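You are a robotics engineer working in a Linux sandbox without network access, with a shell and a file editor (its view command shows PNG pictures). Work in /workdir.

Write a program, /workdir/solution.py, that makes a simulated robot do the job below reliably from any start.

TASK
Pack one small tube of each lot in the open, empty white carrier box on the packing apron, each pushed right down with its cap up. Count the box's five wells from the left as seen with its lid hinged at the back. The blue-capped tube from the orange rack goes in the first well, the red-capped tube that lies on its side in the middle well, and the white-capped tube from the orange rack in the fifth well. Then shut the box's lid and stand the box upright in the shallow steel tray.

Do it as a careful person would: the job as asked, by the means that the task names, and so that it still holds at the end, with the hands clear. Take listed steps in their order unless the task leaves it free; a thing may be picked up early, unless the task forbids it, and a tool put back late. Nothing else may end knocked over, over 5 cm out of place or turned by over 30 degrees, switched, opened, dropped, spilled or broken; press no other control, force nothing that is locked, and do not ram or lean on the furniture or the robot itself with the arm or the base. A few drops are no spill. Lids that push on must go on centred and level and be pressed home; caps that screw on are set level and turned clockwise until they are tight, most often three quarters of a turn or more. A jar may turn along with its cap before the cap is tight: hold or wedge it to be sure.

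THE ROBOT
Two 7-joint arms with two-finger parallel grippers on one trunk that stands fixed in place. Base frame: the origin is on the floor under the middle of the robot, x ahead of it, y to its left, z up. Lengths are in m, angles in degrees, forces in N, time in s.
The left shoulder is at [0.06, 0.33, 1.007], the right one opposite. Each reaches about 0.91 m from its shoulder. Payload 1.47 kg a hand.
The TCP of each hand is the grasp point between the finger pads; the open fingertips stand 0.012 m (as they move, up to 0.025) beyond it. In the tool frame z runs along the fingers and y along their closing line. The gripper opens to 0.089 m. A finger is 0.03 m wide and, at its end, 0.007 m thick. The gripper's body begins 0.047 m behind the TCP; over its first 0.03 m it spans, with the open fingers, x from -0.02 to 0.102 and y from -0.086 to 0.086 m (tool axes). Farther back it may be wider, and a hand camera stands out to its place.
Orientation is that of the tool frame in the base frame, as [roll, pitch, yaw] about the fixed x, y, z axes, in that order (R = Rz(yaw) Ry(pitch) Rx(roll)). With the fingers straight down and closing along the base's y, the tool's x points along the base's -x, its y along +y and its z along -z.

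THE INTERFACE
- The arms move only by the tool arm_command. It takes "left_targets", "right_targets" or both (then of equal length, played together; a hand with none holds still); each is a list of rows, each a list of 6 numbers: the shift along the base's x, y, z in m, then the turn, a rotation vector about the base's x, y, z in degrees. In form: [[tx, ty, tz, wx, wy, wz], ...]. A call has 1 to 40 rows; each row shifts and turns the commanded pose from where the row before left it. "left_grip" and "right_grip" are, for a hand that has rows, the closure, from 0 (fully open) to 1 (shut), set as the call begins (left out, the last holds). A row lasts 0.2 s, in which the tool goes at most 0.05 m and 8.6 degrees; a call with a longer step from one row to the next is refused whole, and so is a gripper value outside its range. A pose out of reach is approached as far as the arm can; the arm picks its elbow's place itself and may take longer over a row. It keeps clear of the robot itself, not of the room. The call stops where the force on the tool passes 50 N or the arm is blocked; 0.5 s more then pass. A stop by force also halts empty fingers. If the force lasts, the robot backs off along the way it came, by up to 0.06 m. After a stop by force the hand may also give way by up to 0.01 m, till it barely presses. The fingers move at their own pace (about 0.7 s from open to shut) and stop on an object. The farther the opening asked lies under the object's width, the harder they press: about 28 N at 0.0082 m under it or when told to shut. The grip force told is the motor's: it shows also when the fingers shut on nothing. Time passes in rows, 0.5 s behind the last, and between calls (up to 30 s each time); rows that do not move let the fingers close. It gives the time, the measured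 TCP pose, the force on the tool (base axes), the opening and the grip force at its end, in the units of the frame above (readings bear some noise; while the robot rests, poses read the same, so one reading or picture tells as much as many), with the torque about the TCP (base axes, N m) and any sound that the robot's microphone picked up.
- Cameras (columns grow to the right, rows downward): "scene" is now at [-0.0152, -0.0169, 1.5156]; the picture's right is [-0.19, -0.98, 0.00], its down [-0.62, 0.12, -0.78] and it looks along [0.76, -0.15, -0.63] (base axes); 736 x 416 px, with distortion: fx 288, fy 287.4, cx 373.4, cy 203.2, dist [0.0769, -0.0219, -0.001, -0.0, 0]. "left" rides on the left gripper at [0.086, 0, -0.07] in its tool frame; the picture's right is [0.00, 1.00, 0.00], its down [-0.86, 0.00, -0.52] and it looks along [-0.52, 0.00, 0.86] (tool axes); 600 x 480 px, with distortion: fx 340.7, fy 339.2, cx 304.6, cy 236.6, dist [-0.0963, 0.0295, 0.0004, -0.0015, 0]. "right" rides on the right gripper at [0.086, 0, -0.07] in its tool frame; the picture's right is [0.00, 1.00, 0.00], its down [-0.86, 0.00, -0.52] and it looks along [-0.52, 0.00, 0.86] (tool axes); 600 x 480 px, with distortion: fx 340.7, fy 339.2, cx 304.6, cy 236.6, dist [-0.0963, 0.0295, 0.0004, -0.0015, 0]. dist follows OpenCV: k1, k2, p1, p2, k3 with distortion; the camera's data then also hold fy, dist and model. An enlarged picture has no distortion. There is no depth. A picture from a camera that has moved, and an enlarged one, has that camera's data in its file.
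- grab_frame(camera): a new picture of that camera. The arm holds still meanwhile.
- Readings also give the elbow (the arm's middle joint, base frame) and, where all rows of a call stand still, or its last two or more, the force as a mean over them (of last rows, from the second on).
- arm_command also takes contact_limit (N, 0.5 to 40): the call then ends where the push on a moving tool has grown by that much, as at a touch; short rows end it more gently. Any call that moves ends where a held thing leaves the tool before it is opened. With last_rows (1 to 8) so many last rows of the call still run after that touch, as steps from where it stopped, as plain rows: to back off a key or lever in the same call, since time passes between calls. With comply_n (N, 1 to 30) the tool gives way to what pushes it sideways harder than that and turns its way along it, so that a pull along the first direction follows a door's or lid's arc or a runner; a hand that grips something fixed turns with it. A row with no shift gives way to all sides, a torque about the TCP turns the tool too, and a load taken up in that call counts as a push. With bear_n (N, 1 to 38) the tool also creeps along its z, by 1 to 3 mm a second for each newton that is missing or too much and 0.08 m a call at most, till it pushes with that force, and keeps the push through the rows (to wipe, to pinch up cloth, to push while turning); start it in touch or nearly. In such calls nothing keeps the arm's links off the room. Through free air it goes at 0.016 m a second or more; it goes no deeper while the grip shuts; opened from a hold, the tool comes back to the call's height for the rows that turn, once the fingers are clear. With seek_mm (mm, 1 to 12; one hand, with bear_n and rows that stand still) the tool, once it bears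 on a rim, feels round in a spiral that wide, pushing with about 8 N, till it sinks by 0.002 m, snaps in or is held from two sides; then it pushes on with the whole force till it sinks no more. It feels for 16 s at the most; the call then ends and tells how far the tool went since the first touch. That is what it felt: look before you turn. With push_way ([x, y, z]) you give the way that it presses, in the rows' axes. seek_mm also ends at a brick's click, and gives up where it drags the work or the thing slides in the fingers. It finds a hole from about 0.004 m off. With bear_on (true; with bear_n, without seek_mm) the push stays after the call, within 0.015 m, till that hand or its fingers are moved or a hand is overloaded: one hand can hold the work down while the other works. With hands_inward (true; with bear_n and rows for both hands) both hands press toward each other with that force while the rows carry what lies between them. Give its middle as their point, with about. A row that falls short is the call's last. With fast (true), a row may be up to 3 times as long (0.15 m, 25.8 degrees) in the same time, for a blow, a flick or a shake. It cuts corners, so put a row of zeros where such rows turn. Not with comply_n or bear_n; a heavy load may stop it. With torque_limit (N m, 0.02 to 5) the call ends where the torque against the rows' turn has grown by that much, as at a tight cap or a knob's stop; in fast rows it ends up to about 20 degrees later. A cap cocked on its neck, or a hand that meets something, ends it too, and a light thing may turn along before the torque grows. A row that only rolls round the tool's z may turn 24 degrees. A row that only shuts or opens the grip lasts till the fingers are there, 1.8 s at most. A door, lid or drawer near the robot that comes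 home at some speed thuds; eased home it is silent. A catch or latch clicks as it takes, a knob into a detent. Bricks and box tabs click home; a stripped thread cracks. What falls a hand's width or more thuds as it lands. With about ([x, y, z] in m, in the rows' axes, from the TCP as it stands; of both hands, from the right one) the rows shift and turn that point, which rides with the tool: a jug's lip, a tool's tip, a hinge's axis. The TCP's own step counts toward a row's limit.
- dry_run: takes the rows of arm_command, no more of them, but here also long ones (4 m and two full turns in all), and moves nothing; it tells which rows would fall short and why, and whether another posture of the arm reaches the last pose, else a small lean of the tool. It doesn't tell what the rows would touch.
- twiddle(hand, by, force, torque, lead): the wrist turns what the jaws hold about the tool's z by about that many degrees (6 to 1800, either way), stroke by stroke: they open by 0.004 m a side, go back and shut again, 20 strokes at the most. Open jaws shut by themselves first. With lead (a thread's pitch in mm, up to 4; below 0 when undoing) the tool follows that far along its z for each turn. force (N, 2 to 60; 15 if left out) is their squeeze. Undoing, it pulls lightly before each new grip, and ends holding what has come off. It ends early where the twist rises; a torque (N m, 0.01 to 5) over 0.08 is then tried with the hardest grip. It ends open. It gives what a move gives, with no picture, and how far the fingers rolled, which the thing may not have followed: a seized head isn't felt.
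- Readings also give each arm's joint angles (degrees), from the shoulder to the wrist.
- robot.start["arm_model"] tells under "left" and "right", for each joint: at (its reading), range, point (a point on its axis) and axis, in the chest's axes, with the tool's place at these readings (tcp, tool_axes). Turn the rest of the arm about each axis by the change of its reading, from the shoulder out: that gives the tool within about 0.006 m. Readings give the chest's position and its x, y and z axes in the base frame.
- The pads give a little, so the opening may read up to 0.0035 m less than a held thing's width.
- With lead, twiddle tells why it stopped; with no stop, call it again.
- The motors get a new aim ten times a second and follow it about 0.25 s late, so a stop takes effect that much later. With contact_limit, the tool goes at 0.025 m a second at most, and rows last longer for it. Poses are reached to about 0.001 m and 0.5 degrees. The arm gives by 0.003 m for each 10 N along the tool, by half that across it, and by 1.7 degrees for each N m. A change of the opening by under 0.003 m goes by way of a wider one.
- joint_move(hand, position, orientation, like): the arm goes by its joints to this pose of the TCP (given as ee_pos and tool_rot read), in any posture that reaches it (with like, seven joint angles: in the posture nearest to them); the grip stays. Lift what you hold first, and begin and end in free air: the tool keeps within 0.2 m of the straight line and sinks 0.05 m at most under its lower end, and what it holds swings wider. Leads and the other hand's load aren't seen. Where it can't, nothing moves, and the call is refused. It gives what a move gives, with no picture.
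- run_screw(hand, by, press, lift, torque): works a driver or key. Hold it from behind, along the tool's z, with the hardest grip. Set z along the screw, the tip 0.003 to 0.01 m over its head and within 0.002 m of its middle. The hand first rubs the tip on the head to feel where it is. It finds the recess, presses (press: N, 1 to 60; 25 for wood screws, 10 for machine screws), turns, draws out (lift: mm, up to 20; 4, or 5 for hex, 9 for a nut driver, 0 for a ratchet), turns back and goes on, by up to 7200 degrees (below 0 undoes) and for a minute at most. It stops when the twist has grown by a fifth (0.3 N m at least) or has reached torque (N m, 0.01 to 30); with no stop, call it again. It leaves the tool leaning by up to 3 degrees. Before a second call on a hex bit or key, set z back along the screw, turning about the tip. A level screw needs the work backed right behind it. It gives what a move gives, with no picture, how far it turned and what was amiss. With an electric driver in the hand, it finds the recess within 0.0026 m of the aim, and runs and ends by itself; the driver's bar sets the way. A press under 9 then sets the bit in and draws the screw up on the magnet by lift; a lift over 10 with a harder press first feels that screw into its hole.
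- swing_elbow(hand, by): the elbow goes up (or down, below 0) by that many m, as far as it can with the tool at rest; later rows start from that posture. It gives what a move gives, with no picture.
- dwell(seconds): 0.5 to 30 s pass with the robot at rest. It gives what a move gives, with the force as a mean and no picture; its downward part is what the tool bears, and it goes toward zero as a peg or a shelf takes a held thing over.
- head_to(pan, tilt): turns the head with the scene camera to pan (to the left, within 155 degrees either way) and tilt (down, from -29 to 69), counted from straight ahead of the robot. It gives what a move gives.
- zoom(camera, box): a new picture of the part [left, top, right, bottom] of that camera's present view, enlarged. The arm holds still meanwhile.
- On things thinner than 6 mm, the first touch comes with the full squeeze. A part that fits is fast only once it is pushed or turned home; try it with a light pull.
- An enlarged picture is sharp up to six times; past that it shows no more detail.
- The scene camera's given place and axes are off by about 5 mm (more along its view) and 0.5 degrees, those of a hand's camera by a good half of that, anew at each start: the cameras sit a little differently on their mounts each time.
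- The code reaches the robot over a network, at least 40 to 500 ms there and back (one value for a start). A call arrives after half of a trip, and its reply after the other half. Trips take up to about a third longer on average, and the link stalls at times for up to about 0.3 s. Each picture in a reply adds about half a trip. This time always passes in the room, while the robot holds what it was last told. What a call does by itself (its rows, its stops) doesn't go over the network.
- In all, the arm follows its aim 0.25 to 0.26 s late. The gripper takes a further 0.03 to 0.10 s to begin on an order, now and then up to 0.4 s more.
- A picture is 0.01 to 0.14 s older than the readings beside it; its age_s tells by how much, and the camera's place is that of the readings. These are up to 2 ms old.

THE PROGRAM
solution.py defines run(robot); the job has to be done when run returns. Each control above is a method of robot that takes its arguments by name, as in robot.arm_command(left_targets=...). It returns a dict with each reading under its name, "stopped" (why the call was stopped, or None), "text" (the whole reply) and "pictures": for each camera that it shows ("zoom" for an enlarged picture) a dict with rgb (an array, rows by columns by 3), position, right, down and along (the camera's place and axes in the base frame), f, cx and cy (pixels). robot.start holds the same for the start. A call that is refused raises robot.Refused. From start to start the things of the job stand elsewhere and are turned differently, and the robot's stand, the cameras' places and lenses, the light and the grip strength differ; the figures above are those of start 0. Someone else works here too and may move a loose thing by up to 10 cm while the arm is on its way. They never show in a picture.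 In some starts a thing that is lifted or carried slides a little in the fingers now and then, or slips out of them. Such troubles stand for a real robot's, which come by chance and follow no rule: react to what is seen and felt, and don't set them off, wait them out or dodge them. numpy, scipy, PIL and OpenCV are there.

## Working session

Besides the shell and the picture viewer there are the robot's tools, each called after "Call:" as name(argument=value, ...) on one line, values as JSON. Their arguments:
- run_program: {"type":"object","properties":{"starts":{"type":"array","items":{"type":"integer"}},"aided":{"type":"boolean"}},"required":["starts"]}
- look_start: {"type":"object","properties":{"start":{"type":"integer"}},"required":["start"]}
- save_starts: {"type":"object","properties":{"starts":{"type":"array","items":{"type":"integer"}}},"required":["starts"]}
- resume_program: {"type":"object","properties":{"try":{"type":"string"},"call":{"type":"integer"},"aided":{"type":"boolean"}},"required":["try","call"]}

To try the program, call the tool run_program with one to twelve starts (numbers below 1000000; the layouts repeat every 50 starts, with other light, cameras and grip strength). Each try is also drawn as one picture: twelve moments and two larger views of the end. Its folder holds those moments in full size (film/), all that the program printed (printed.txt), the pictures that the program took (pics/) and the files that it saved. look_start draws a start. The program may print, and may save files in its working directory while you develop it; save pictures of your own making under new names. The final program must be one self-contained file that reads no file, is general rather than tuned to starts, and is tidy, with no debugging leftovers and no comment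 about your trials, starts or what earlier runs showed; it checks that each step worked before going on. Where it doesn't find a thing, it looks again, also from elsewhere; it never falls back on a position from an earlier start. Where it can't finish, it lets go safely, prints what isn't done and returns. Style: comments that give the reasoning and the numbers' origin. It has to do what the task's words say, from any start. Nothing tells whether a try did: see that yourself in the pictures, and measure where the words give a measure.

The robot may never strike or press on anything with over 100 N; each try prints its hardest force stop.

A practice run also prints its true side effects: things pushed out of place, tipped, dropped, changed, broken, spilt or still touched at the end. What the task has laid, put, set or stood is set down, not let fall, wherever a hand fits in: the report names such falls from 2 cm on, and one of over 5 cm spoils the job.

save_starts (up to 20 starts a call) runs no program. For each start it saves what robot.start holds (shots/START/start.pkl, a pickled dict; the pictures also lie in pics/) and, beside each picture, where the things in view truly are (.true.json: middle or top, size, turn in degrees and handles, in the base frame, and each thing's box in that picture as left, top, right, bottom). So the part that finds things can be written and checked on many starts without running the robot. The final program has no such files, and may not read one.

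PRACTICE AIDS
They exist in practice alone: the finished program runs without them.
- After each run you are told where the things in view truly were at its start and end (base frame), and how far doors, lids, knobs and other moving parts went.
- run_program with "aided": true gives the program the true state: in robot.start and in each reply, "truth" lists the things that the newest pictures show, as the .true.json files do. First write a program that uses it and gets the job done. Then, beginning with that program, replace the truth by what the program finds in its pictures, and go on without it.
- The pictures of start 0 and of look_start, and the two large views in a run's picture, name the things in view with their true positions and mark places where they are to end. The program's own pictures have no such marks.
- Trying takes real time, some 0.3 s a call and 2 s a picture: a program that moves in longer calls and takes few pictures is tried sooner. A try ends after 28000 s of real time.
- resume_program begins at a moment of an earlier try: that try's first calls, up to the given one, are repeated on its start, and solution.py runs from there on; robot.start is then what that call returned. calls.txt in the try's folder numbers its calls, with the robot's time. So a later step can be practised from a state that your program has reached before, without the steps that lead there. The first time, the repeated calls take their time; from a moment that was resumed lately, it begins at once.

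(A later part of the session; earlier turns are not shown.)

```bash
cd /workdir; cat src/b_picture.py src/c_things.py
```

```text
# ------------------------------------------------------------------------------------ pictures

# Weights on the logarithms of red, green and blue that make each colour stand out from steel.
# White shows best in the blue channel, which is dark in the orange rack.
TINTS = {"red": (1, -0.5, -0.5), "blue": (-0.5, -0.5, 1), "white": (0, 0, 1), "orange": (0.3, 0.7, -1)}


def through_lens(lens, p):
    """The pixels, as complex numbers column + i row, of points in the camera's axes."""
    # Far outside the view the distortion's polynomial would fold points back in.
    x, y = (np.clip(p[..., k] / np.maximum(p[..., 2], 1e-3), -1.6, 1.6) for k in (0, 1))
    if np.any(lens.get("dist", 0)):
        k1, k2, p1, p2, k3 = lens["dist"]
        r = x * x + y * y
        radial = 1 + r * (k1 + r * (k2 + r * k3))
        x, y = (x * radial + 2 * p1 * x * y + p2 * (r + 2 * x * x),
                y * radial + p1 * (r + 2 * y * y) + 2 * p2 * x * y)
    return x * lens["f"] + lens["cx"] + 1j * (y * lens.get("fy", lens["f"]) + lens["cy"])


class Picture:
    """A hand camera's picture, with the camera's place and the parts that the hands hide."""

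    def __init__(self, data, hand, hands):
        self.lens, self.hand = data, hand
        # In logarithms a step means the same in any light; the 12 keeps down the grain in the dark.
        self.colours = np.log(np.asarray(data["rgb"], np.float32) + 12)
        self.light = np.log(np.mean(data["rgb"], -1, dtype=np.float32) + 12)
        # The hands move by the TCP's readings, so the camera's place is made to agree with them.
        self.given_at = data["position"] - np.median(hand.offsets, axis=0)
        self.given_axes = Rotation.from_matrix(np.column_stack([data["right"], data["down"], data["along"]])).as_matrix()
        self.clear = np.ones(self.light.shape, np.float32)
        for other in hands:
            for part in hand_parts(other.opening):
                self.hide(other.place(part), 0.002)

    def tinted(self, tint):
        other = copy.copy(self)
        other.light = self.colours @ np.float32(TINTS[tint])
        return other

    def without(self, blocks):
        other = copy.copy(self)
        other.clear = self.clear.copy()
        for block in blocks:
            other.hide(block.shape(), 0.003)
        return other

    def frame(self, mount=None):
        mount = self.hand.mount if mount is None else mount
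        return self.given_at + self.given_axes @ mount[:3], self.given_axes @ cv2.Rodrigues(mount[3:])[0]

    @property
    def eye(self):
        return self.frame()[0]

    def scale(self, points):
        """Pixels to the metre at these points."""
        return self.lens["f"] / ((points - self.given_at) @ self.given_axes[:, 2])

    def project(self, points, mount=None):
        at, axes = self.frame(mount)
        return through_lens(self.lens, (points - at) @ axes)

    def normals(self, points, tangents):
        """The pixels of points on an outline, and the directions across the outline there."""
        pixels = self.project(points)
        along = self.project(points + 0.001 * tangents) - pixels
        return pixels, 1j * along / (np.abs(along) + 1e-9)

    def read(self, image, points):
        return sample(image, self.project(points)[:, None])[:, 0]

    def shows(self, points):
        return self.read(self.clear, points) > 0.99

    def colour(self, points):
        """The colour at these points, relative to the apron's."""
        return np.median(self.read(self.colours, points), axis=0) - self.hand.steel

    def hide(self, points, margin):
        # Parts beside or behind the lens cannot be projected and are not in view.
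        scale = self.scale(points)
        if (scale > 0).all() and scale.max() < self.lens["f"] / 0.025:
            pixels = self.project(points)
            hull = cv2.convexHull(np.column_stack([pixels.real, pixels.imag]).astype(np.int32))
            cv2.fillConvexPoly(self.clear, hull, 0)
            cv2.polylines(self.clear, [hull], True, 0, int(2 * margin * scale.mean()) + 1)


def sample(image, pixels):
    """The image's values at an array of pixels, in parts, as remap takes under 32768 rows."""
    rows = pixels.reshape(-1, pixels.shape[-1]).astype(np.complex64)
    parts = [cv2.remap(image, np.ascontiguousarray(part.real), np.ascontiguousarray(part.imag), cv2.INTER_LINEAR)
             for part in np.array_split(rows, len(rows) // 30000 + 1)]
    return np.concatenate(parts).reshape(pixels.shape + image.shape[2:])


def blurred(image, sigma):
    return cv2.GaussianBlur(image, (0, 0), float(sigma))


def steps(image, sigma):
    """The gradient as complex numbers, times sigma sqrt(2 pi), so that an edge reads as its height."""
    down, right = np.gradient(blurred(image, sigma))
    return (right + 1j * down).astype(np.complex64) * np.float32(2.5 * sigma)


def planes(field):
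    return np.dstack([field.real, field.imag]).astype(np.float32)


# ------------------------------------------------------------------------------------ outlines
# An outline has a row for each of its points: the place, the tangent, and a sign that is 1 where
# the picture is brighter to the right of the tangent, -1 where it is darker, and 0 where either
# may be. A pose of an outline is x, y, z and yaw.

def line(a, b, count, sign=0):
    a, b = np.array(a, float), np.array(b, float)
    points = a + (np.arange(count)[:, None] + 0.5) / count * (b - a)
    return np.column_stack([points, np.tile(np.r_[unit(b - a), sign], (count, 1))])


def rectangle(length, width, height, corner=0.0, sign=0):
    a, b = length / 2, width / 2
    half = np.vstack([line((corner - a, -b, height), (a - corner, -b, height), 16, sign),
                      line((a, corner - b, height), (a, b - corner, height), 12, sign)])
    return np.vstack([half, half * [-1, -1, 1, -1, -1, 1, 1]])


def arc(centre, outward, radius, eye):
    """The half of a bright cylinder's end that belongs to its silhouette."""
    sight = centre - eye
    side = unit(np.cross(outward, sight) + 1e-9)
    bulge = np.cross(outward, side) * np.copysign(1, outward @ sight)
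    angles = (np.arange(14)[:, None] + 0.5) / 14 * np.pi
    return np.column_stack([centre + radius * (np.sin(angles) * bulge + np.cos(angles) * side),
                            np.cos(angles) * bulge - np.sin(angles) * side, np.ones(14)])


def flanks(a, b, radius, eye):
    """The two straight sides of a bright cylinder's silhouette; seen end on, they shrink to nothing."""
    across = np.cross(unit(b - a), unit(a - eye))
    side, count = radius * unit(across + 1e-9), int(9 * np.linalg.norm(across))
    return np.vstack([line(a + side, b + side, count, 1), line(b - side, a - side, count, 1)])


def cylinder(a, b, radius, eye):
    return np.vstack([arc(a, unit(a - b), radius, eye), arc(b, unit(b - a), radius, eye), flanks(a, b, radius, eye)])


def placed(edges, poses):
    """An outline's points and tangents at one pose or many."""
    poses = np.asarray(poses, float)[..., None, :]
    turn = np.exp(1j * np.radians(poses[..., 3]))
    point, tangent = ((edges[:, k] + 1j * edges[:, k + 1]) * turn for k in (0, 3))
    flat = np.zeros(point.shape)
    return (np.stack([point.real, point.imag, edges[:, 2] + flat], -1) + poses[..., :3],
            np.stack([tangent.real, tangent.imag, edges[:, 5] + flat], -1))


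def agreement(picture, edges, poses, play):
    """For each pose, from -1 to 1, how well the outline runs along the picture's edges, within play."""
    faint = 0.08  # steps well over this, a few times the grain, all count alike
    scale = np.median(picture.scale(poses[:, :3] + edges[0, 2] * UP))
    spread, fine = max(0.8, 0.7 * play * scale), max(0.8, 0.0004 * scale)
    wide, sharp = steps(picture.light, spread), steps(picture.light, fine)
    signed = planes(wide / np.hypot(np.abs(wide), 2 * faint) * picture.clear)
    # Squaring doubles the gradient's angle, so the two sides of a thin line add up when blurred.
    unsigned = blurred(planes(sharp ** 2 / (np.abs(sharp) ** 2 + faint ** 2) * picture.clear), spread)
    fields = np.dstack([signed, np.tanh(unsigned * np.hypot(1, 0.7 * spread / fine))]).astype(np.float32)
    scores = []
    for part in np.array_split(poses, len(poses) // 4000 + 1):
        pixels, normals = picture.normals(*placed(edges, part))
        found = sample(fields, pixels).view(np.complex64)
        scores.append(np.where(edges[:, 6] == 0, (found[..., 1] * normals.conj() ** 2).real,
                               (found[..., 0] * normals.conj()).real * edges[:, 6]).mean(-1))
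    return np.concatenate(scores)


def search(sights, places, yaw, span, play, finest=0.0006):
    """Poses and their scores, best first, for outlines in pictures (sights are pairs of the two).

    All places are tried with all turns within span of yaw; then the best poses are tried again
    on ever finer grids.
    """
    # This turn, for each metre of play, moves the outline's far end by 1.5 times the play.
    turn = np.degrees(1.5 / max(np.linalg.norm(edges[:, :2], axis=1).max() for _, edges in sights))
    yaws = yaw + lattice((-span, span), step=turn * play)
    poses = np.column_stack([np.repeat(places, len(yaws), 0), np.tile(yaws, (len(places), 1))])
    scores = np.mean([agreement(picture, edges[::2], poses, play) for picture, edges in sights], axis=0)
    while play > finest:
        play /= 2
        nearby = lattice((-1, 1), (-1, 1), (0, 0), (-1, 1) if span else (0, 0), step=1) * [1, 1, 0, 0.7 * turn] * play
        poses = (poses[np.argsort(scores)[-150:], None] + nearby).reshape(-1, 4)
        scores = np.mean([agreement(picture, edges, poses, play) for picture, edges in sights], axis=0)
    return poses[np.argsort(-scores)], -np.sort(-scores)


def matches(picture, edges, pose, reach):
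    """The points of an outline that have an edge of the picture within reach, and where it lies."""
    points, tangents = placed(edges, pose)
    pixels, normals = picture.normals(points, tangents)
    scale = picture.scale(points)
    field = planes(steps(picture.light, max(0.8, 0.00025 * np.median(scale))))
    ticks = np.linspace(-1, 1, 41)
    ladder = pixels[:, None] + (normals * np.maximum(reach * scale, 1.5))[:, None] * ticks
    # Three ladders side by side even out the grain.
    across = np.mean([sample(field, ladder + (1j * normals * scale * side)[:, None]).view(np.complex64)[..., 0]
                      for side in (-0.0006, 0, 0.0006)], axis=0) * normals.conj()[:, None]
    rise = np.where(edges[:, 6:] == 0, np.abs(across.real), edges[:, 6:] * across.real)
    before, here, after = rise[:, :-2], rise[:, 1:-1], rise[:, 2:]
    # An edge is a step of 5 % or more that runs the outline's way; nearer ones are preferred.
    peaks = (here > before) & (here >= after) & (here > 0.05) & (here > 1.5 * np.abs(across.imag[:, 1:-1]))
    best = np.arange(len(edges)), (peaks * here * (1.2 - ticks[1:-1] ** 2)).argmax(1)
    between = 0.5 * (before[best] - after[best]) / np.minimum(before[best] - 2 * here[best] + after[best], -1e-9)
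    found = ladder[:, 1:-1][best] + (ladder[:, 1] - ladder[:, 0]) * np.clip(between, -1, 1)
    seen = peaks[best] & (sample(picture.clear, found[None])[0] > 0.99)
    return picture, edges[seen], found[seen], (normals * scale)[seen]


def robust(misses, slack, soft):
    """The change, expected within slack, that makes the misses least; those over soft count little."""
    def residuals(change):
        errors = misses(change * slack) / soft
        return np.r_[np.sign(errors) * np.sqrt(np.log1p(errors ** 2)), change]

    return least_squares(residuals, np.zeros(len(slack)), max_nfev=40).x * slack


def fit(sights, guess, slack):
    """The pose that lays outlines best on the edges, and the share of their points that lie on one."""
    pose = guess = np.array(guess, float)
    for reach in (0.0015, 0.0007):
        pairs = [matches(picture, edges, pose, reach) for picture, edges in sights]

        def misses(change):
            return np.concatenate([((picture.project(placed(edges, guess + change)[0]) - found) / normals).real
                                   for picture, edges, found, normals in pairs])

        pose = guess + robust(misses, np.array(slack), max(0.0002, 0.2 * reach))
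    # Points that a hand hides are excused, but only up to three in ten.
    shown = np.concatenate([picture.shows(placed(edges, pose)[0]) for picture, edges in sights])
    return pose, np.sum(np.abs(misses(pose - guess)) < 0.6 * reach) / max(shown.sum(), 0.7 * len(shown))


# ------------------------------------------------------------------------------------ the things
# Their sizes are measured on enlarged pictures of them. The colour bounds lie half way between
# the colours that they tell apart.

class Thing:
    """Something on the apron, given by the middle of its underside and the heading of its x axis.

    SIZE is its bounding block and VIEW the width of a picture that shows it well. SPAN is how far
    it can be turned either way before it looks the same, PLAY how coarsely it may be searched for,
    and VAGUE how much higher or lower its outline may seem, as when a rounded rim shows several edges.
    What is carried goes at one of its LEVELS over the table, with the fingers asked to shut
    SQUEEZE under its thickness; they come down on it slowly over the last DIVE.
    """

    SPAN, PLAY, VAGUE = 90, 0.004, 0.003

    def __init__(self, foot, yaw, name):
        self.foot, self.yaw, self.name = np.array(foot, float), float(wrap(yaw)), name
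        self.axes = turned(yaw)

    def at(self, foot, yaw):
        return type(self)(foot, yaw, self.name)

    def place(self, points):
        return self.foot + np.asarray(points) @ self.axes.T

    def local(self, points):
        return (points - self.foot) @ self.axes

    @property
    def crown(self):
        return self.foot + UP * self.SIZE[2]

    def blocks(self):
        return [Block(self.foot, self.yaw, self.SIZE)]

    def shape(self):
        return np.vstack([block.shape() for block in self.blocks()])

    def sights(self, picture):
        """Pairs of a picture, in the tint that shows it best, and an outline to be sought there."""
        return [(picture, self.EDGES)]

    def exact_sights(self, picture):
        return self.sights(picture)

    def looks_right(self, picture):
        """Whether more than the outline fits."""
        return True

    def hunt(self, pictures, reach, span, depth=0.0):
        """The likeliest pose within reach, span and depth of this one, and its score."""
        places = self.foot + lattice((-reach, reach), (-reach, reach), (-depth, depth), step=1.5 * self.PLAY)
        sights = [sight for picture in pictures for sight in self.sights(picture)]
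        poses, scores = search(sights, places, self.yaw, min(span, self.SPAN), self.PLAY)
        return self.at(poses[0, :3], poses[0, 3]), scores[0]

    def refined(self, pictures, depth=0.0):
        """The exact pose near this one, and the share of the outline that is seen there."""
        sights = [sight for picture in pictures for sight in self.exact_sights(picture)]
        pose, share = fit(sights, np.r_[self.foot, self.yaw], (0.005, 0.005, depth, 5 * (self.SPAN > 0)))
        return self.at(pose[:3], pose[3]), share


class Rack(Thing):
    SIZE, VIEW = (0.136, 0.058, 0.022), 0.22
    HOLES = lattice((-0.052, 0.052), (-0.013, 0.013), (0.003, 0.003), step=0.0261)

    def sights(self, picture):
        return [(picture.tinted("orange"), rectangle(*self.SIZE, sign=-1))]


class Tray(Thing):
    SIZE, VIEW, PLAY = (0.130, 0.090, 0.016), 0.24, 0.005
    EDGES = rectangle(0.127, 0.087, 0.015, corner=0.012)  # the rim's crest, without the round corners
    FLOOR = 0.004

    def contains(self, points):
        """Whether points are over the flat part of the floor."""
        return (np.abs(self.local(points)[..., :2]) < [0.056, 0.036]).all(-1)

    def walls(self):
        return [Block(self.place(np.multiply(middle, side)), self.yaw, size) for side in (1, -1)
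                for middle, size in (((0.0605, 0, 0), (0.009, 0.09, 0.016)), ((0, 0.0405, 0), (0.13, 0.009, 0.016)))]


class ShutBox(Thing):
    SIZE, VIEW = (0.080, 0.022, 0.052), 0.15
    EDGES = rectangle(*SIZE)
    # It is carried just clear of the table, of the tray's rim and the rack, or of anything.
    LEVELS, SQUEEZE, DIVE = (0.012, 0.034, 0.065), 0.006, 0.025

    def looks_right(self, picture):
        # The lid is blank, where open wells or the tray's rim show steps of 20 % and more.
        lid = self.place(lattice((-0.035, 0.035), (-0.007, 0.007), (0.052, 0.052), step=0.001))
        marks = np.abs(steps(picture.light, max(1, 0.0004 * picture.scale(self.crown))))
        return np.percentile(picture.read(marks, lid), 99) < 0.12

    def grasps(self):
        """Across its thickness, with the fingertips down to its middle and well over the tray's rim."""
        return [Grasp(Pose(self.place([0, 0, 0.028]), self.yaw + turn, lean, (0, 0, 0.025)), 0.045, 0.022)
                for turn in (0, 180) for lean in (15, 30)]


class Box(Thing):
    """The open box. Its x runs from the first well to the fifth, and the lid is hinged toward +y."""

    SIZE, VIEW, SPAN, VAGUE = (0.080, 0.022, 0.051), 0.15, 180, 0.0
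    # The rim's inner edge at the front and the ends, then the tip of the lid's flap, the fold
    # between flap and lid, and the lid's two sides.
    RIM = np.vstack([line((-0.0395, -0.0105, 0.051), (0.0395, -0.0105, 0.051), 20, 1),
                     line((-0.0395, 0.0105, 0.051), (-0.0395, -0.0105, 0.051), 10, 1),
                     line((0.0395, -0.0105, 0.051), (0.0395, 0.0105, 0.051), 10, 1)])
    FLAP = line((0.034, 0.0135, 0.0739), (-0.034, 0.0135, 0.0739), 12, 1)
    EDGES = np.vstack([RIM, FLAP, line((0.04, 0.0218, 0.07), (-0.04, 0.0218, 0.07), 8),
                       line((0.04, 0.0106, 0.051), (0.04, 0.0218, 0.07), 4),
                       line((-0.04, 0.0106, 0.051), (-0.04, 0.0218, 0.07), 4)])
    LEVELS, SQUEEZE, DIVE = (0.007, 0.026, 0.06), 0.006, 0.025

    def well(self, colour, height):
        return self.place([0.015 * (WELLS[colour] - 3), 0, height])

    def blocks(self):
        return super().blocks() + [Block(self.place([0, 0.017, 0.051]), self.yaw, (0.080, 0.012, 0.024))]

    def exact_sights(self, picture):
        # The lid tells the front from the back, but it can bend.
        return [(picture, self.RIM)]

    def looks_right(self, picture):
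        # The machine's nests and the rack's front have a like outline, but are black and orange.
        flap = picture.colour(self.place(self.FLAP[:, :3] + [0, 0.004, -0.002]))
        inside = picture.colour(self.place(self.RIM[:20, :3] + [0, 0.003, 0]))
        return flap.mean() > -0.6 and max(flap @ TINTS["orange"], inside @ TINTS["orange"]) < 0.35

    def views(self, hand, slant=0):
        """Poses for looking at it from straight above and from four sides; slant spares reach."""
        sides = ((0, 32, 0.22), (-75, 45, 0.18), (-38, 12, 0.18), (38, 12, 0.18), (75, 45, 0.18))
        return [viewpoint(self.crown, hand.radial(self.foot) + turn * (1 - slant / 120), lean + slant, distance)
                for turn, lean, distance in sides]

    def side_grasp(self, end):
        """Across the thickness at one end (-1 or 1), coming in so flat that it passes under the lid."""
        pose = Pose(self.place([0.02 * end, 0, 0.03]), self.yaw + 90 + 90 * end, 55, (0.015, 0, 0.024))
        return Grasp(pose, 0.045, 0.022, -pose.axes[:, 2])

    def grasps(self):
        """From above by both ends, which the open fingers just span, or else from the side.

        From above, the fingers pass the rim 0.003 in front of the hinge, so as not to pinch the lid.
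        """
        return [Grasp(Pose(self.place([0, -0.007, 0.051]), self.yaw + turn, lean, (0, 0, -0.004)), OPEN, 0.080)
                for turn in (90, -90) for lean in (0, 12, -12, 25)] + [self.side_grasp(-1), self.side_grasp(1)]


class Tube(Thing):
    """A tube, named by its cap's colour. It is 0.047 long and 0.010 thick; its cap 0.0083 and 0.0126."""

    PLAY, VAGUE = 0.002, 0.0
    # It is carried clear of the table, the rack, the box's rim or the lid, with the full squeeze.
    LEVELS, SQUEEZE, DIVE = (0.012, 0.031, 0.061, 0.09), 0.013, 0.012
    WIDTH = 0.032  # the fingers come with 0.01 to spare on each side of the cap

    @property
    def ends(self):
        return self.place([self.TOP, self.BOTTOM])

    def along(self, distance):
        return self.TOP + distance * unit(self.BOTTOM - self.TOP)

    def sights(self, picture):
        return [(picture.tinted(self.name), cylinder(self.TOP, self.along(0.0083), 0.0063, self.local(picture.eye)))]

    def looks_right(self, picture):
        colour = picture.colour(self.place(self.CAP + lattice((-0.003, 0.003), (-0.003, 0.003), (0, 0), step=0.002)))
        red, blue = colour @ TINTS["red"], colour @ TINTS["blue"]
        return self.name == ("red" if red > 0.45 else "blue" if blue > 0.135 else "white" if blue > -0.1 else None)


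# A tube that is to be packed is held by its cap at 30 degrees to the fingers. It then hangs from
# a corner of their tips, and the hand stays clear of the open lid as the tube goes down.

class StandingTube(Tube):
    SIZE, VIEW, SPAN = (0.013, 0.013, 0.047), 0.07, 0
    TOP, BOTTOM = np.array([0, 0, 0.047]), np.zeros(3)
    CAP = np.array([0, 0, 0.0425])  # where the cap's colour is read
    UPRIGHT = 30                    # the hand's lean at which the held tube stands upright

    # A white cap's shaded side can be darker than the steel. So it is sought by its bright top, and
    # told from other round things by its silhouette and the dark far wall of the recess in that top.

    def sights(self, picture):
        if self.name != "white":
            return super().sights(picture)
        halves = [arc(self.TOP, side * UP, 0.0063, self.local(picture.eye)) for side in (1, -1)]
        return [(picture.tinted("white"), np.vstack(halves))]

    def exact_sights(self, picture):
        tinted, cap = super().sights(picture)[0]
        if self.name == "white":
            recess = arc(self.TOP, UP, 0.0043, self.local(picture.eye))
            cap[:, 6], recess[:, 6] = 0, -1
            cap = np.vstack([cap, recess])
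        return [(tinted, cap)]

    def cap_grasps(self, hand):
        return [Grasp(Pose(self.crown, hand.radial(self.foot) + turn, 30, (0.008, 0, 0.0165)), self.WIDTH, 0.013)
                for turn in (-8, 30, -45)]


class LyingTube(Tube):
    """Its x runs from the cap to the bottom."""

    SIZE, VIEW, SPAN = (0.047, 0.013, 0.013), 0.10, 180
    TOP, BOTTOM = np.array([-0.0235, 0, 0.0066]), np.array([0.0235, 0, 0.0051])
    CAP, UPRIGHT = np.array([-0.0195, 0, 0.012]), -30

    def sights(self, picture):
        # The clear body and a white cap can be brighter or darker than the steel, and the label may
        # face down. So it is the silhouette that counts, whichever way its edges step.
        eye, (tinted, cap) = self.local(picture.eye), super().sights(picture)[0]
        body = np.vstack([flanks(self.along(0.012), self.along(0.029), 0.0049, eye),
                          flanks(self.along(0.029), self.BOTTOM, 0.0049, eye),
                          arc(self.BOTTOM, unit(self.BOTTOM - self.TOP), 0.0048, eye)])
        body[:, 6] = 0
        cap[:, 6] *= self.name != "white"
        return [(tinted, cap), (picture, body)]

    def hunt(self, pictures, reach, span, depth=0.0):
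        # The silhouette changes as the tube turns, so each eighth of a turn gets its own.
        sectors = (self.at(self.foot, self.yaw + turn) for turn in range(0, 2 * span, 45))
        return max((Thing.hunt(tube, pictures, reach, min(span, 23), depth) for tube in sectors), key=lambda found: found[1])

    def cap_grasps(self, hand):
        # The hand will stand the tube up by leaning back 90 degrees while it turns toward the
        # robot. The wrist can follow that if the cap points roughly to this hand's own side.
        pose = Pose(self.place([-0.016, 0, 0]), self.yaw, 60, tip_corner(self.WIDTH))
        return [Grasp(pose, self.WIDTH, 0.013)] if 35 < -hand.side * hand.twist(pose) < 125 else []

    def grasps(self):
        """To lay it down in another place or direction: across the body, or else by both ends."""
        across = [Grasp(Pose(self.place([x, 0, 0]), self.yaw + turn, lean, tip_corner(self.WIDTH)), self.WIDTH, 0.011)
                  for lean in (0, 20, 40) for x, turn in ((-0.008, 0), (0.017, 180))]
        # With a corner of the fingers at its ends, it can be taken from alongside a wall, or from afar.
        return across + [Grasp(Pose(self.foot - heading(yaw) * back, yaw, lean, tip_corner(0.062)), 0.062, 0.047)
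                         for lean, back in ((20, 0.003), (45, 0), (65, -0.002)) for yaw in (self.yaw + 90, self.yaw - 90)]
```

```bash
cd /workdir; cat src/d_eyes.py
```

```text
# ------------------------------------------------------------------------------------ the scene

# Shares of an outline that lie on edges. A thing shows 0.7 or more of its own; clutter and
# look-alikes stay under LIKELY as a rule, and well under SURE. Glare or a hand can wipe out half
# of an outline, but so much of it just where the thing was last seen shows that it is STILL there.
STILL, LIKELY, SURE = 0.45, 0.6, 0.75

# Until its mount is known, a camera may be this much nearer or farther than it is told: three
# times the error that is to be expected along its view.
DEPTH = 0.012


class Scene:
    """What the hand cameras have found on the apron."""

    def __init__(self, link, hands):
        self.link, self.hands = link, hands
        self.table = BENCH  # until study_box has measured it
        self.edge = None    # the x of its front edge
        self.things = {}

    def blocks(self, *but):
        return [block for name, thing in self.things.items() if name not in but for block in thing.blocks()]

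    def fixtures(self, front=0.0):
        """The strip where the machine's low nests stand: from 0.31 behind the edge, or from that x."""
        return Block(np.array([max(front, self.edge + 0.31) + 0.1, 0, self.table]), 0, (0.2, 2.0, 0.024))

    def obstacles(self, thing, *but):
        """What fingers must keep off as they take a thing, which may lie in the tray or on the rack."""
        blocks = self.blocks(thing.name, "tray", *but) + self.things["tray"].walls()
        if thing.foot[2] < self.table + 0.002:
            blocks.append(self.fixtures(thing.shape()[:, 0].max() + 0.005))
        return [block for block in blocks if block.foot[2] + block.size[2] > thing.foot[2] + 0.001]

    def apron(self, front, back, step, sides=(-0.52, 0.34)):
        """Places on the table, from so far to so far behind its edge; the apron's width by default."""
        return lattice((self.edge + front, self.edge + back), sides, (self.table, self.table), step=step)

    def look(self, hand, at=None, width=None):
        """A whole picture, or an enlarged one that is so wide at that place."""
        if not self.link.at_rest:
            # A picture is older than its readings, so the arm has to be quite still.
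            self.link.call("dwell", seconds=0.5)
        if at is None:
            data = self.link.call("grab_frame", camera=hand.name)["pictures"][hand.name]
        else:
            ahead = (at - hand.place(CAMERA)) @ hand.axes @ CAMERA_AXES
            middle, whole = through_lens(hand.lens, ahead), np.array(hand.lens["rgb"].shape[1::-1])
            size = whole * np.clip(width / ahead[2] * hand.lens["f"] / whole[0], 1 / 6, 1)
            corner = np.clip([middle.real, middle.imag] - size / 2, 0, whole - size)
            box = np.r_[corner, corner + size].astype(int).tolist()
            data = self.link.call("zoom", camera=hand.name, box=box)["pictures"]["zoom"]
        hand.offsets.append(data["position"] - hand.place(CAMERA))
        picture = Picture(data, hand, self.hands)
        if hand.steel is None:
            hand.steel = np.median(picture.colours[picture.clear > 0], axis=0)
        return picture

    def recognise(self, hands, thing, reach, span):
        """Look closely for a thing near where it is expected; gives it and its share."""
        pictures = [self.look(hand, thing.crown, thing.VIEW) for hand in hands]
        depth = 0.0 if hands[0].calibrated else DEPTH
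        # A shadow or a bent lid can lead the search astray, so the expected pose is tried as well.
        fits = [guess.refined(pictures, depth or thing.VAGUE) for guess in (thing.hunt(pictures, reach, span, depth)[0], thing)]
        found, share = max(((one, share * one.looks_right(pictures[0])) for one, share in fits), key=lambda fit: fit[1])
        return found.at(np.r_[found.foot[:2], thing.foot[2]], found.yaw), share

    def confirm(self, name, *hands, reach=0.009):
        """Measure a known thing again; someone may have moved it."""
        found, share = self.recognise(hands, self.things[name], reach, 10)
        if share < (STILL if np.linalg.norm(found.foot - self.things[name].foot) < 0.003 else LIKELY):
            raise Trouble(f"the {name}{' tube' * (name in WELLS)} is not seen where it should be")
        self.things[name] = found
        return found

    def find_edge(self, pictures):
        """The table's front edge: a long step across the view from the dark floor to bright steel."""
        places = lattice((0.3, 0.65), (0, 0), (self.table, self.table), step=0.004)
        edge = line((0, -0.35, 0), (0, 0.25, 0), 80, 1)
        poses, scores = search([(picture, edge) for picture in pictures], places, 0, 0, 0.004, finest=0.004)
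        return poses[0, 0] if scores[0] > 0.1 else None

    def hints(self, kind, name, places, pictures):
        """Each picture's four likeliest poses of a thing among the places, with the hand that sees it."""
        hints = []
        for picture in pictures:
            # Bare steel is smooth and need not be searched.
            crowns = places + UP * kind.SIZE[2]
            busy = blurred(np.abs(steps(picture.light, 1)), 0.35 * kind.SIZE[1] * np.median(picture.scale(crowns)))
            worth = places[picture.shows(crowns) & (picture.read(busy, crowns) > 0.035)]
            if not len(worth):
                continue
            thing = kind(worth.mean(0), 0, name)
            poses, scores = search(thing.sights(picture), worth, 0, kind.SPAN, kind.PLAY, finest=kind.PLAY)
            for _ in range(4):
                if len(poses) and scores[0] > 0.25:
                    foot = poses[0, :3]
                    if kind is not Tray and "tray" in self.things and self.things["tray"].contains(foot):
                        foot = foot + UP * Tray.FLOOR
                    hints.append((scores[0], picture.hand, thing.at(foot, poses[0, 3])))
                    apart = np.linalg.norm(poses[:, :2] - poses[0, :2], axis=1) > 0.02
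                    poses, scores = poses[apart], scores[apart]
        return [hint[1:] for hint in sorted(hints, key=lambda hint: -hint[0])]

    def candidates(self, name, kinds, depth, pictures):
        """Hints for each kind in turn; the later searches are only made if they are asked for."""
        if name not in WELLS:
            for kind in kinds:
                # The rack's place is behind the apron, in line with the machine's fixtures.
                places = self.apron(0.01, 0.43 if kind is Rack else depth, 1.5 * kind.PLAY)
                yield from self.hints(kind, name, places, pictures)
            return
        rack, tray, closer = self.things.get("rack"), self.things.get("tray"), None
        if rack and name != "red":
            # These tubes come from the rack, and one that has slipped may lie on top of it.
            holes = rack.HOLES[:, None] + lattice((-0.006, 0.006), (-0.006, 0.006), (0, 0), step=0.003)
            top = lattice((-0.068, 0.068), (-0.029, 0.029), (rack.SIZE[2],) * 2, step=0.003)
            nearest = min(self.hands, key=lambda hand: np.linalg.norm(hand.tcp - rack.foot))
            closer = [self.look(nearest, rack.crown, rack.VIEW)]
            yield from self.hints(StandingTube, name, rack.place(holes.reshape(-1, 3)), closer)
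        known, places = self.blocks("tray", name) + (tray.walls() if tray else []), self.apron(0.01, depth, 0.003)
        places = places[clearance(places[:, None], known) > 0.002] if known else places
        # A lying tube's edges are fainter than those of the things around it, so these are masked.
        yield from self.hints(LyingTube, name, places, [picture.without(known) for picture in pictures])
        yield from self.hints(StandingTube, name, places, pictures)
        if closer:
            yield from self.hints(LyingTube, name, rack.place(top), closer)

    def lookouts(self):
        """Pictures from one place after another, and how far behind the table's edge to search them.

        Both hands look down from side by side, high enough to see the whole apron. The fingers
        hide a part of it, so they look from three places, and ever farther back: the machine's
        fixtures begin 0.29 behind the edge. At last one hand looks behind the box.
        """
        for x, y, depth in ((0.53, -0.06, 0.255), (0.45, -0.11, 0.3), (0.60, -0.01, 0.36)):
            for hand in self.hands:
                hand.release(OPEN)
                hand.swing_to(Pose([x, y + 0.19 * hand.side, self.table + 0.28], 0, 40))
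            yield [self.look(hand) for hand in self.hands], depth
        box = self.things.get("box")
        if isinstance(box, Box):
            hand, other = self.by_reach(box)
            other.park()
            for view in filter(hand.reaches, box.views(hand)[1:]):
                hand.fly(view)
                yield [self.look(hand)], 0.36

    def by_reach(self, thing):
        """Both hands, the one whose shoulder is nearer to the thing first."""
        return sorted(self.hands, key=lambda hand: np.linalg.norm(thing.foot - SHOULDER[hand.name]))

    def survey(self, boxes, tubes):
        """Find the rack, the tray, the box (as one of these kinds) and these tubes afresh."""
        wanted = {"rack": [Rack], "tray": [Tray], "box": boxes}
        wanted.update({name: [LyingTube, StandingTube] for name in WELLS if name in tubes})
        self.things, shares = {}, dict.fromkeys(wanted, LIKELY)
        for pictures, depth in self.lookouts():
            self.edge = self.edge or self.find_edge(pictures)
            for name, kinds in wanted.items():
                if self.edge is None or shares[name] >= SURE:
                    continue
                for hand, hint in self.candidates(name, kinds, depth, pictures):
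                    found, share = self.recognise([hand], hint, 0.012, 180)
                    if share > shares[name]:
                        self.things[name], shares[name] = found, share
                    if share >= SURE:
                        break
            if min(shares.values()) >= SURE:
                return
        missing = [name + " tube" * (name in WELLS) for name in wanted if name not in self.things]
        if missing:
            raise Trouble("not found: " + ", ".join(missing))

    def study_box(self, hand):
        """Look at the open box from all round, to learn its pose and how this camera sits on its mount.

        A tube has only about 0.001 to spare in its well, and the mount is off by several times
        that. Its error turns with the hand while the box stays, so the views tell them apart.
        """
        box, pictures = self.things["box"], []
        for views in zip(*(box.views(hand, slant) for slant in (0, 10, 20, 30))):
            for view in list(filter(hand.reaches, views))[:1]:
                hand.fly(view)
                pictures.append(self.look(hand, box.crown, box.VIEW))
        if len(pictures) < 3:
            raise Trouble("the box stands too far away to be looked at from all sides")

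        def reading(flip, depth):
            hand.mount = np.r_[0, 0, depth, 0, 0, 0]
            found = [box.at(box.foot, box.yaw + flip).hunt([picture], 0.012, 10) for picture in pictures]
            return sum(score for _, score in found), hand.mount, [one for one, _ in found]

        # One view can mistake the side of the hinge, on which the wells' order depends, or take the
        # ledge inside for a rim that is farther away. So all vote on the side and on the depth.
        readings = (reading(flip, depth) for flip in (0, 180) for depth in np.linspace(-DEPTH, DEPTH, 7))
        _, hand.mount, seen = max(readings, key=lambda reading: reading[0])

        # The unknowns are the box's pose and the mount, the latter with the errors told for it.
        # Once one hand has measured the table's height, it holds for the other too.
        first = not any(other.calibrated for other in self.hands)
        slack = np.array([0.01, 0.01, 0.01 if first else 0.0003, 5, 0.003, 0.003, 0.005, 0.006, 0.006, 0.006])
        corners = Box.RIM[[0, 19, 20, 39]]
        for _ in range(2):  # the second pass mends a view that had locked on a wrong edge
            pixels = [picture.project(one.refined([picture], 0.003)[0].place(corners[:, :3]))
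                      for picture, one in zip(pictures, seen)]
            guess = np.r_[seen[0].foot[:2], self.table, seen[0].yaw]

            def misses(change):
                points = placed(corners, guess + change[:4])[0]
                errors = np.concatenate([(picture.project(points, change[4:]) - at) / picture.scale(points)
                                         for picture, at in zip(pictures, pixels)])
                return np.r_[errors.real, errors.imag]

            change = robust(misses, slack, 0.0002)
            pose, hand.mount = guess + change[:4], change[4:]
            seen = [box.at(pose[:3], pose[3])] * len(pictures)
        box, share = seen[0].refined(pictures)
        hand.calibrated = share >= LIKELY
        if not hand.calibrated:
            hand.mount = np.zeros(6)
            raise Trouble("the views of the box do not agree")
        if first:
            rise = UP * (box.foot[2] - self.table)
            self.things = {name: thing.at(thing.foot + rise, thing.yaw) for name, thing in self.things.items()}
            self.table = box.foot[2]
        self.things["box"] = box.at(np.r_[box.foot[:2], self.table], box.yaw)
```

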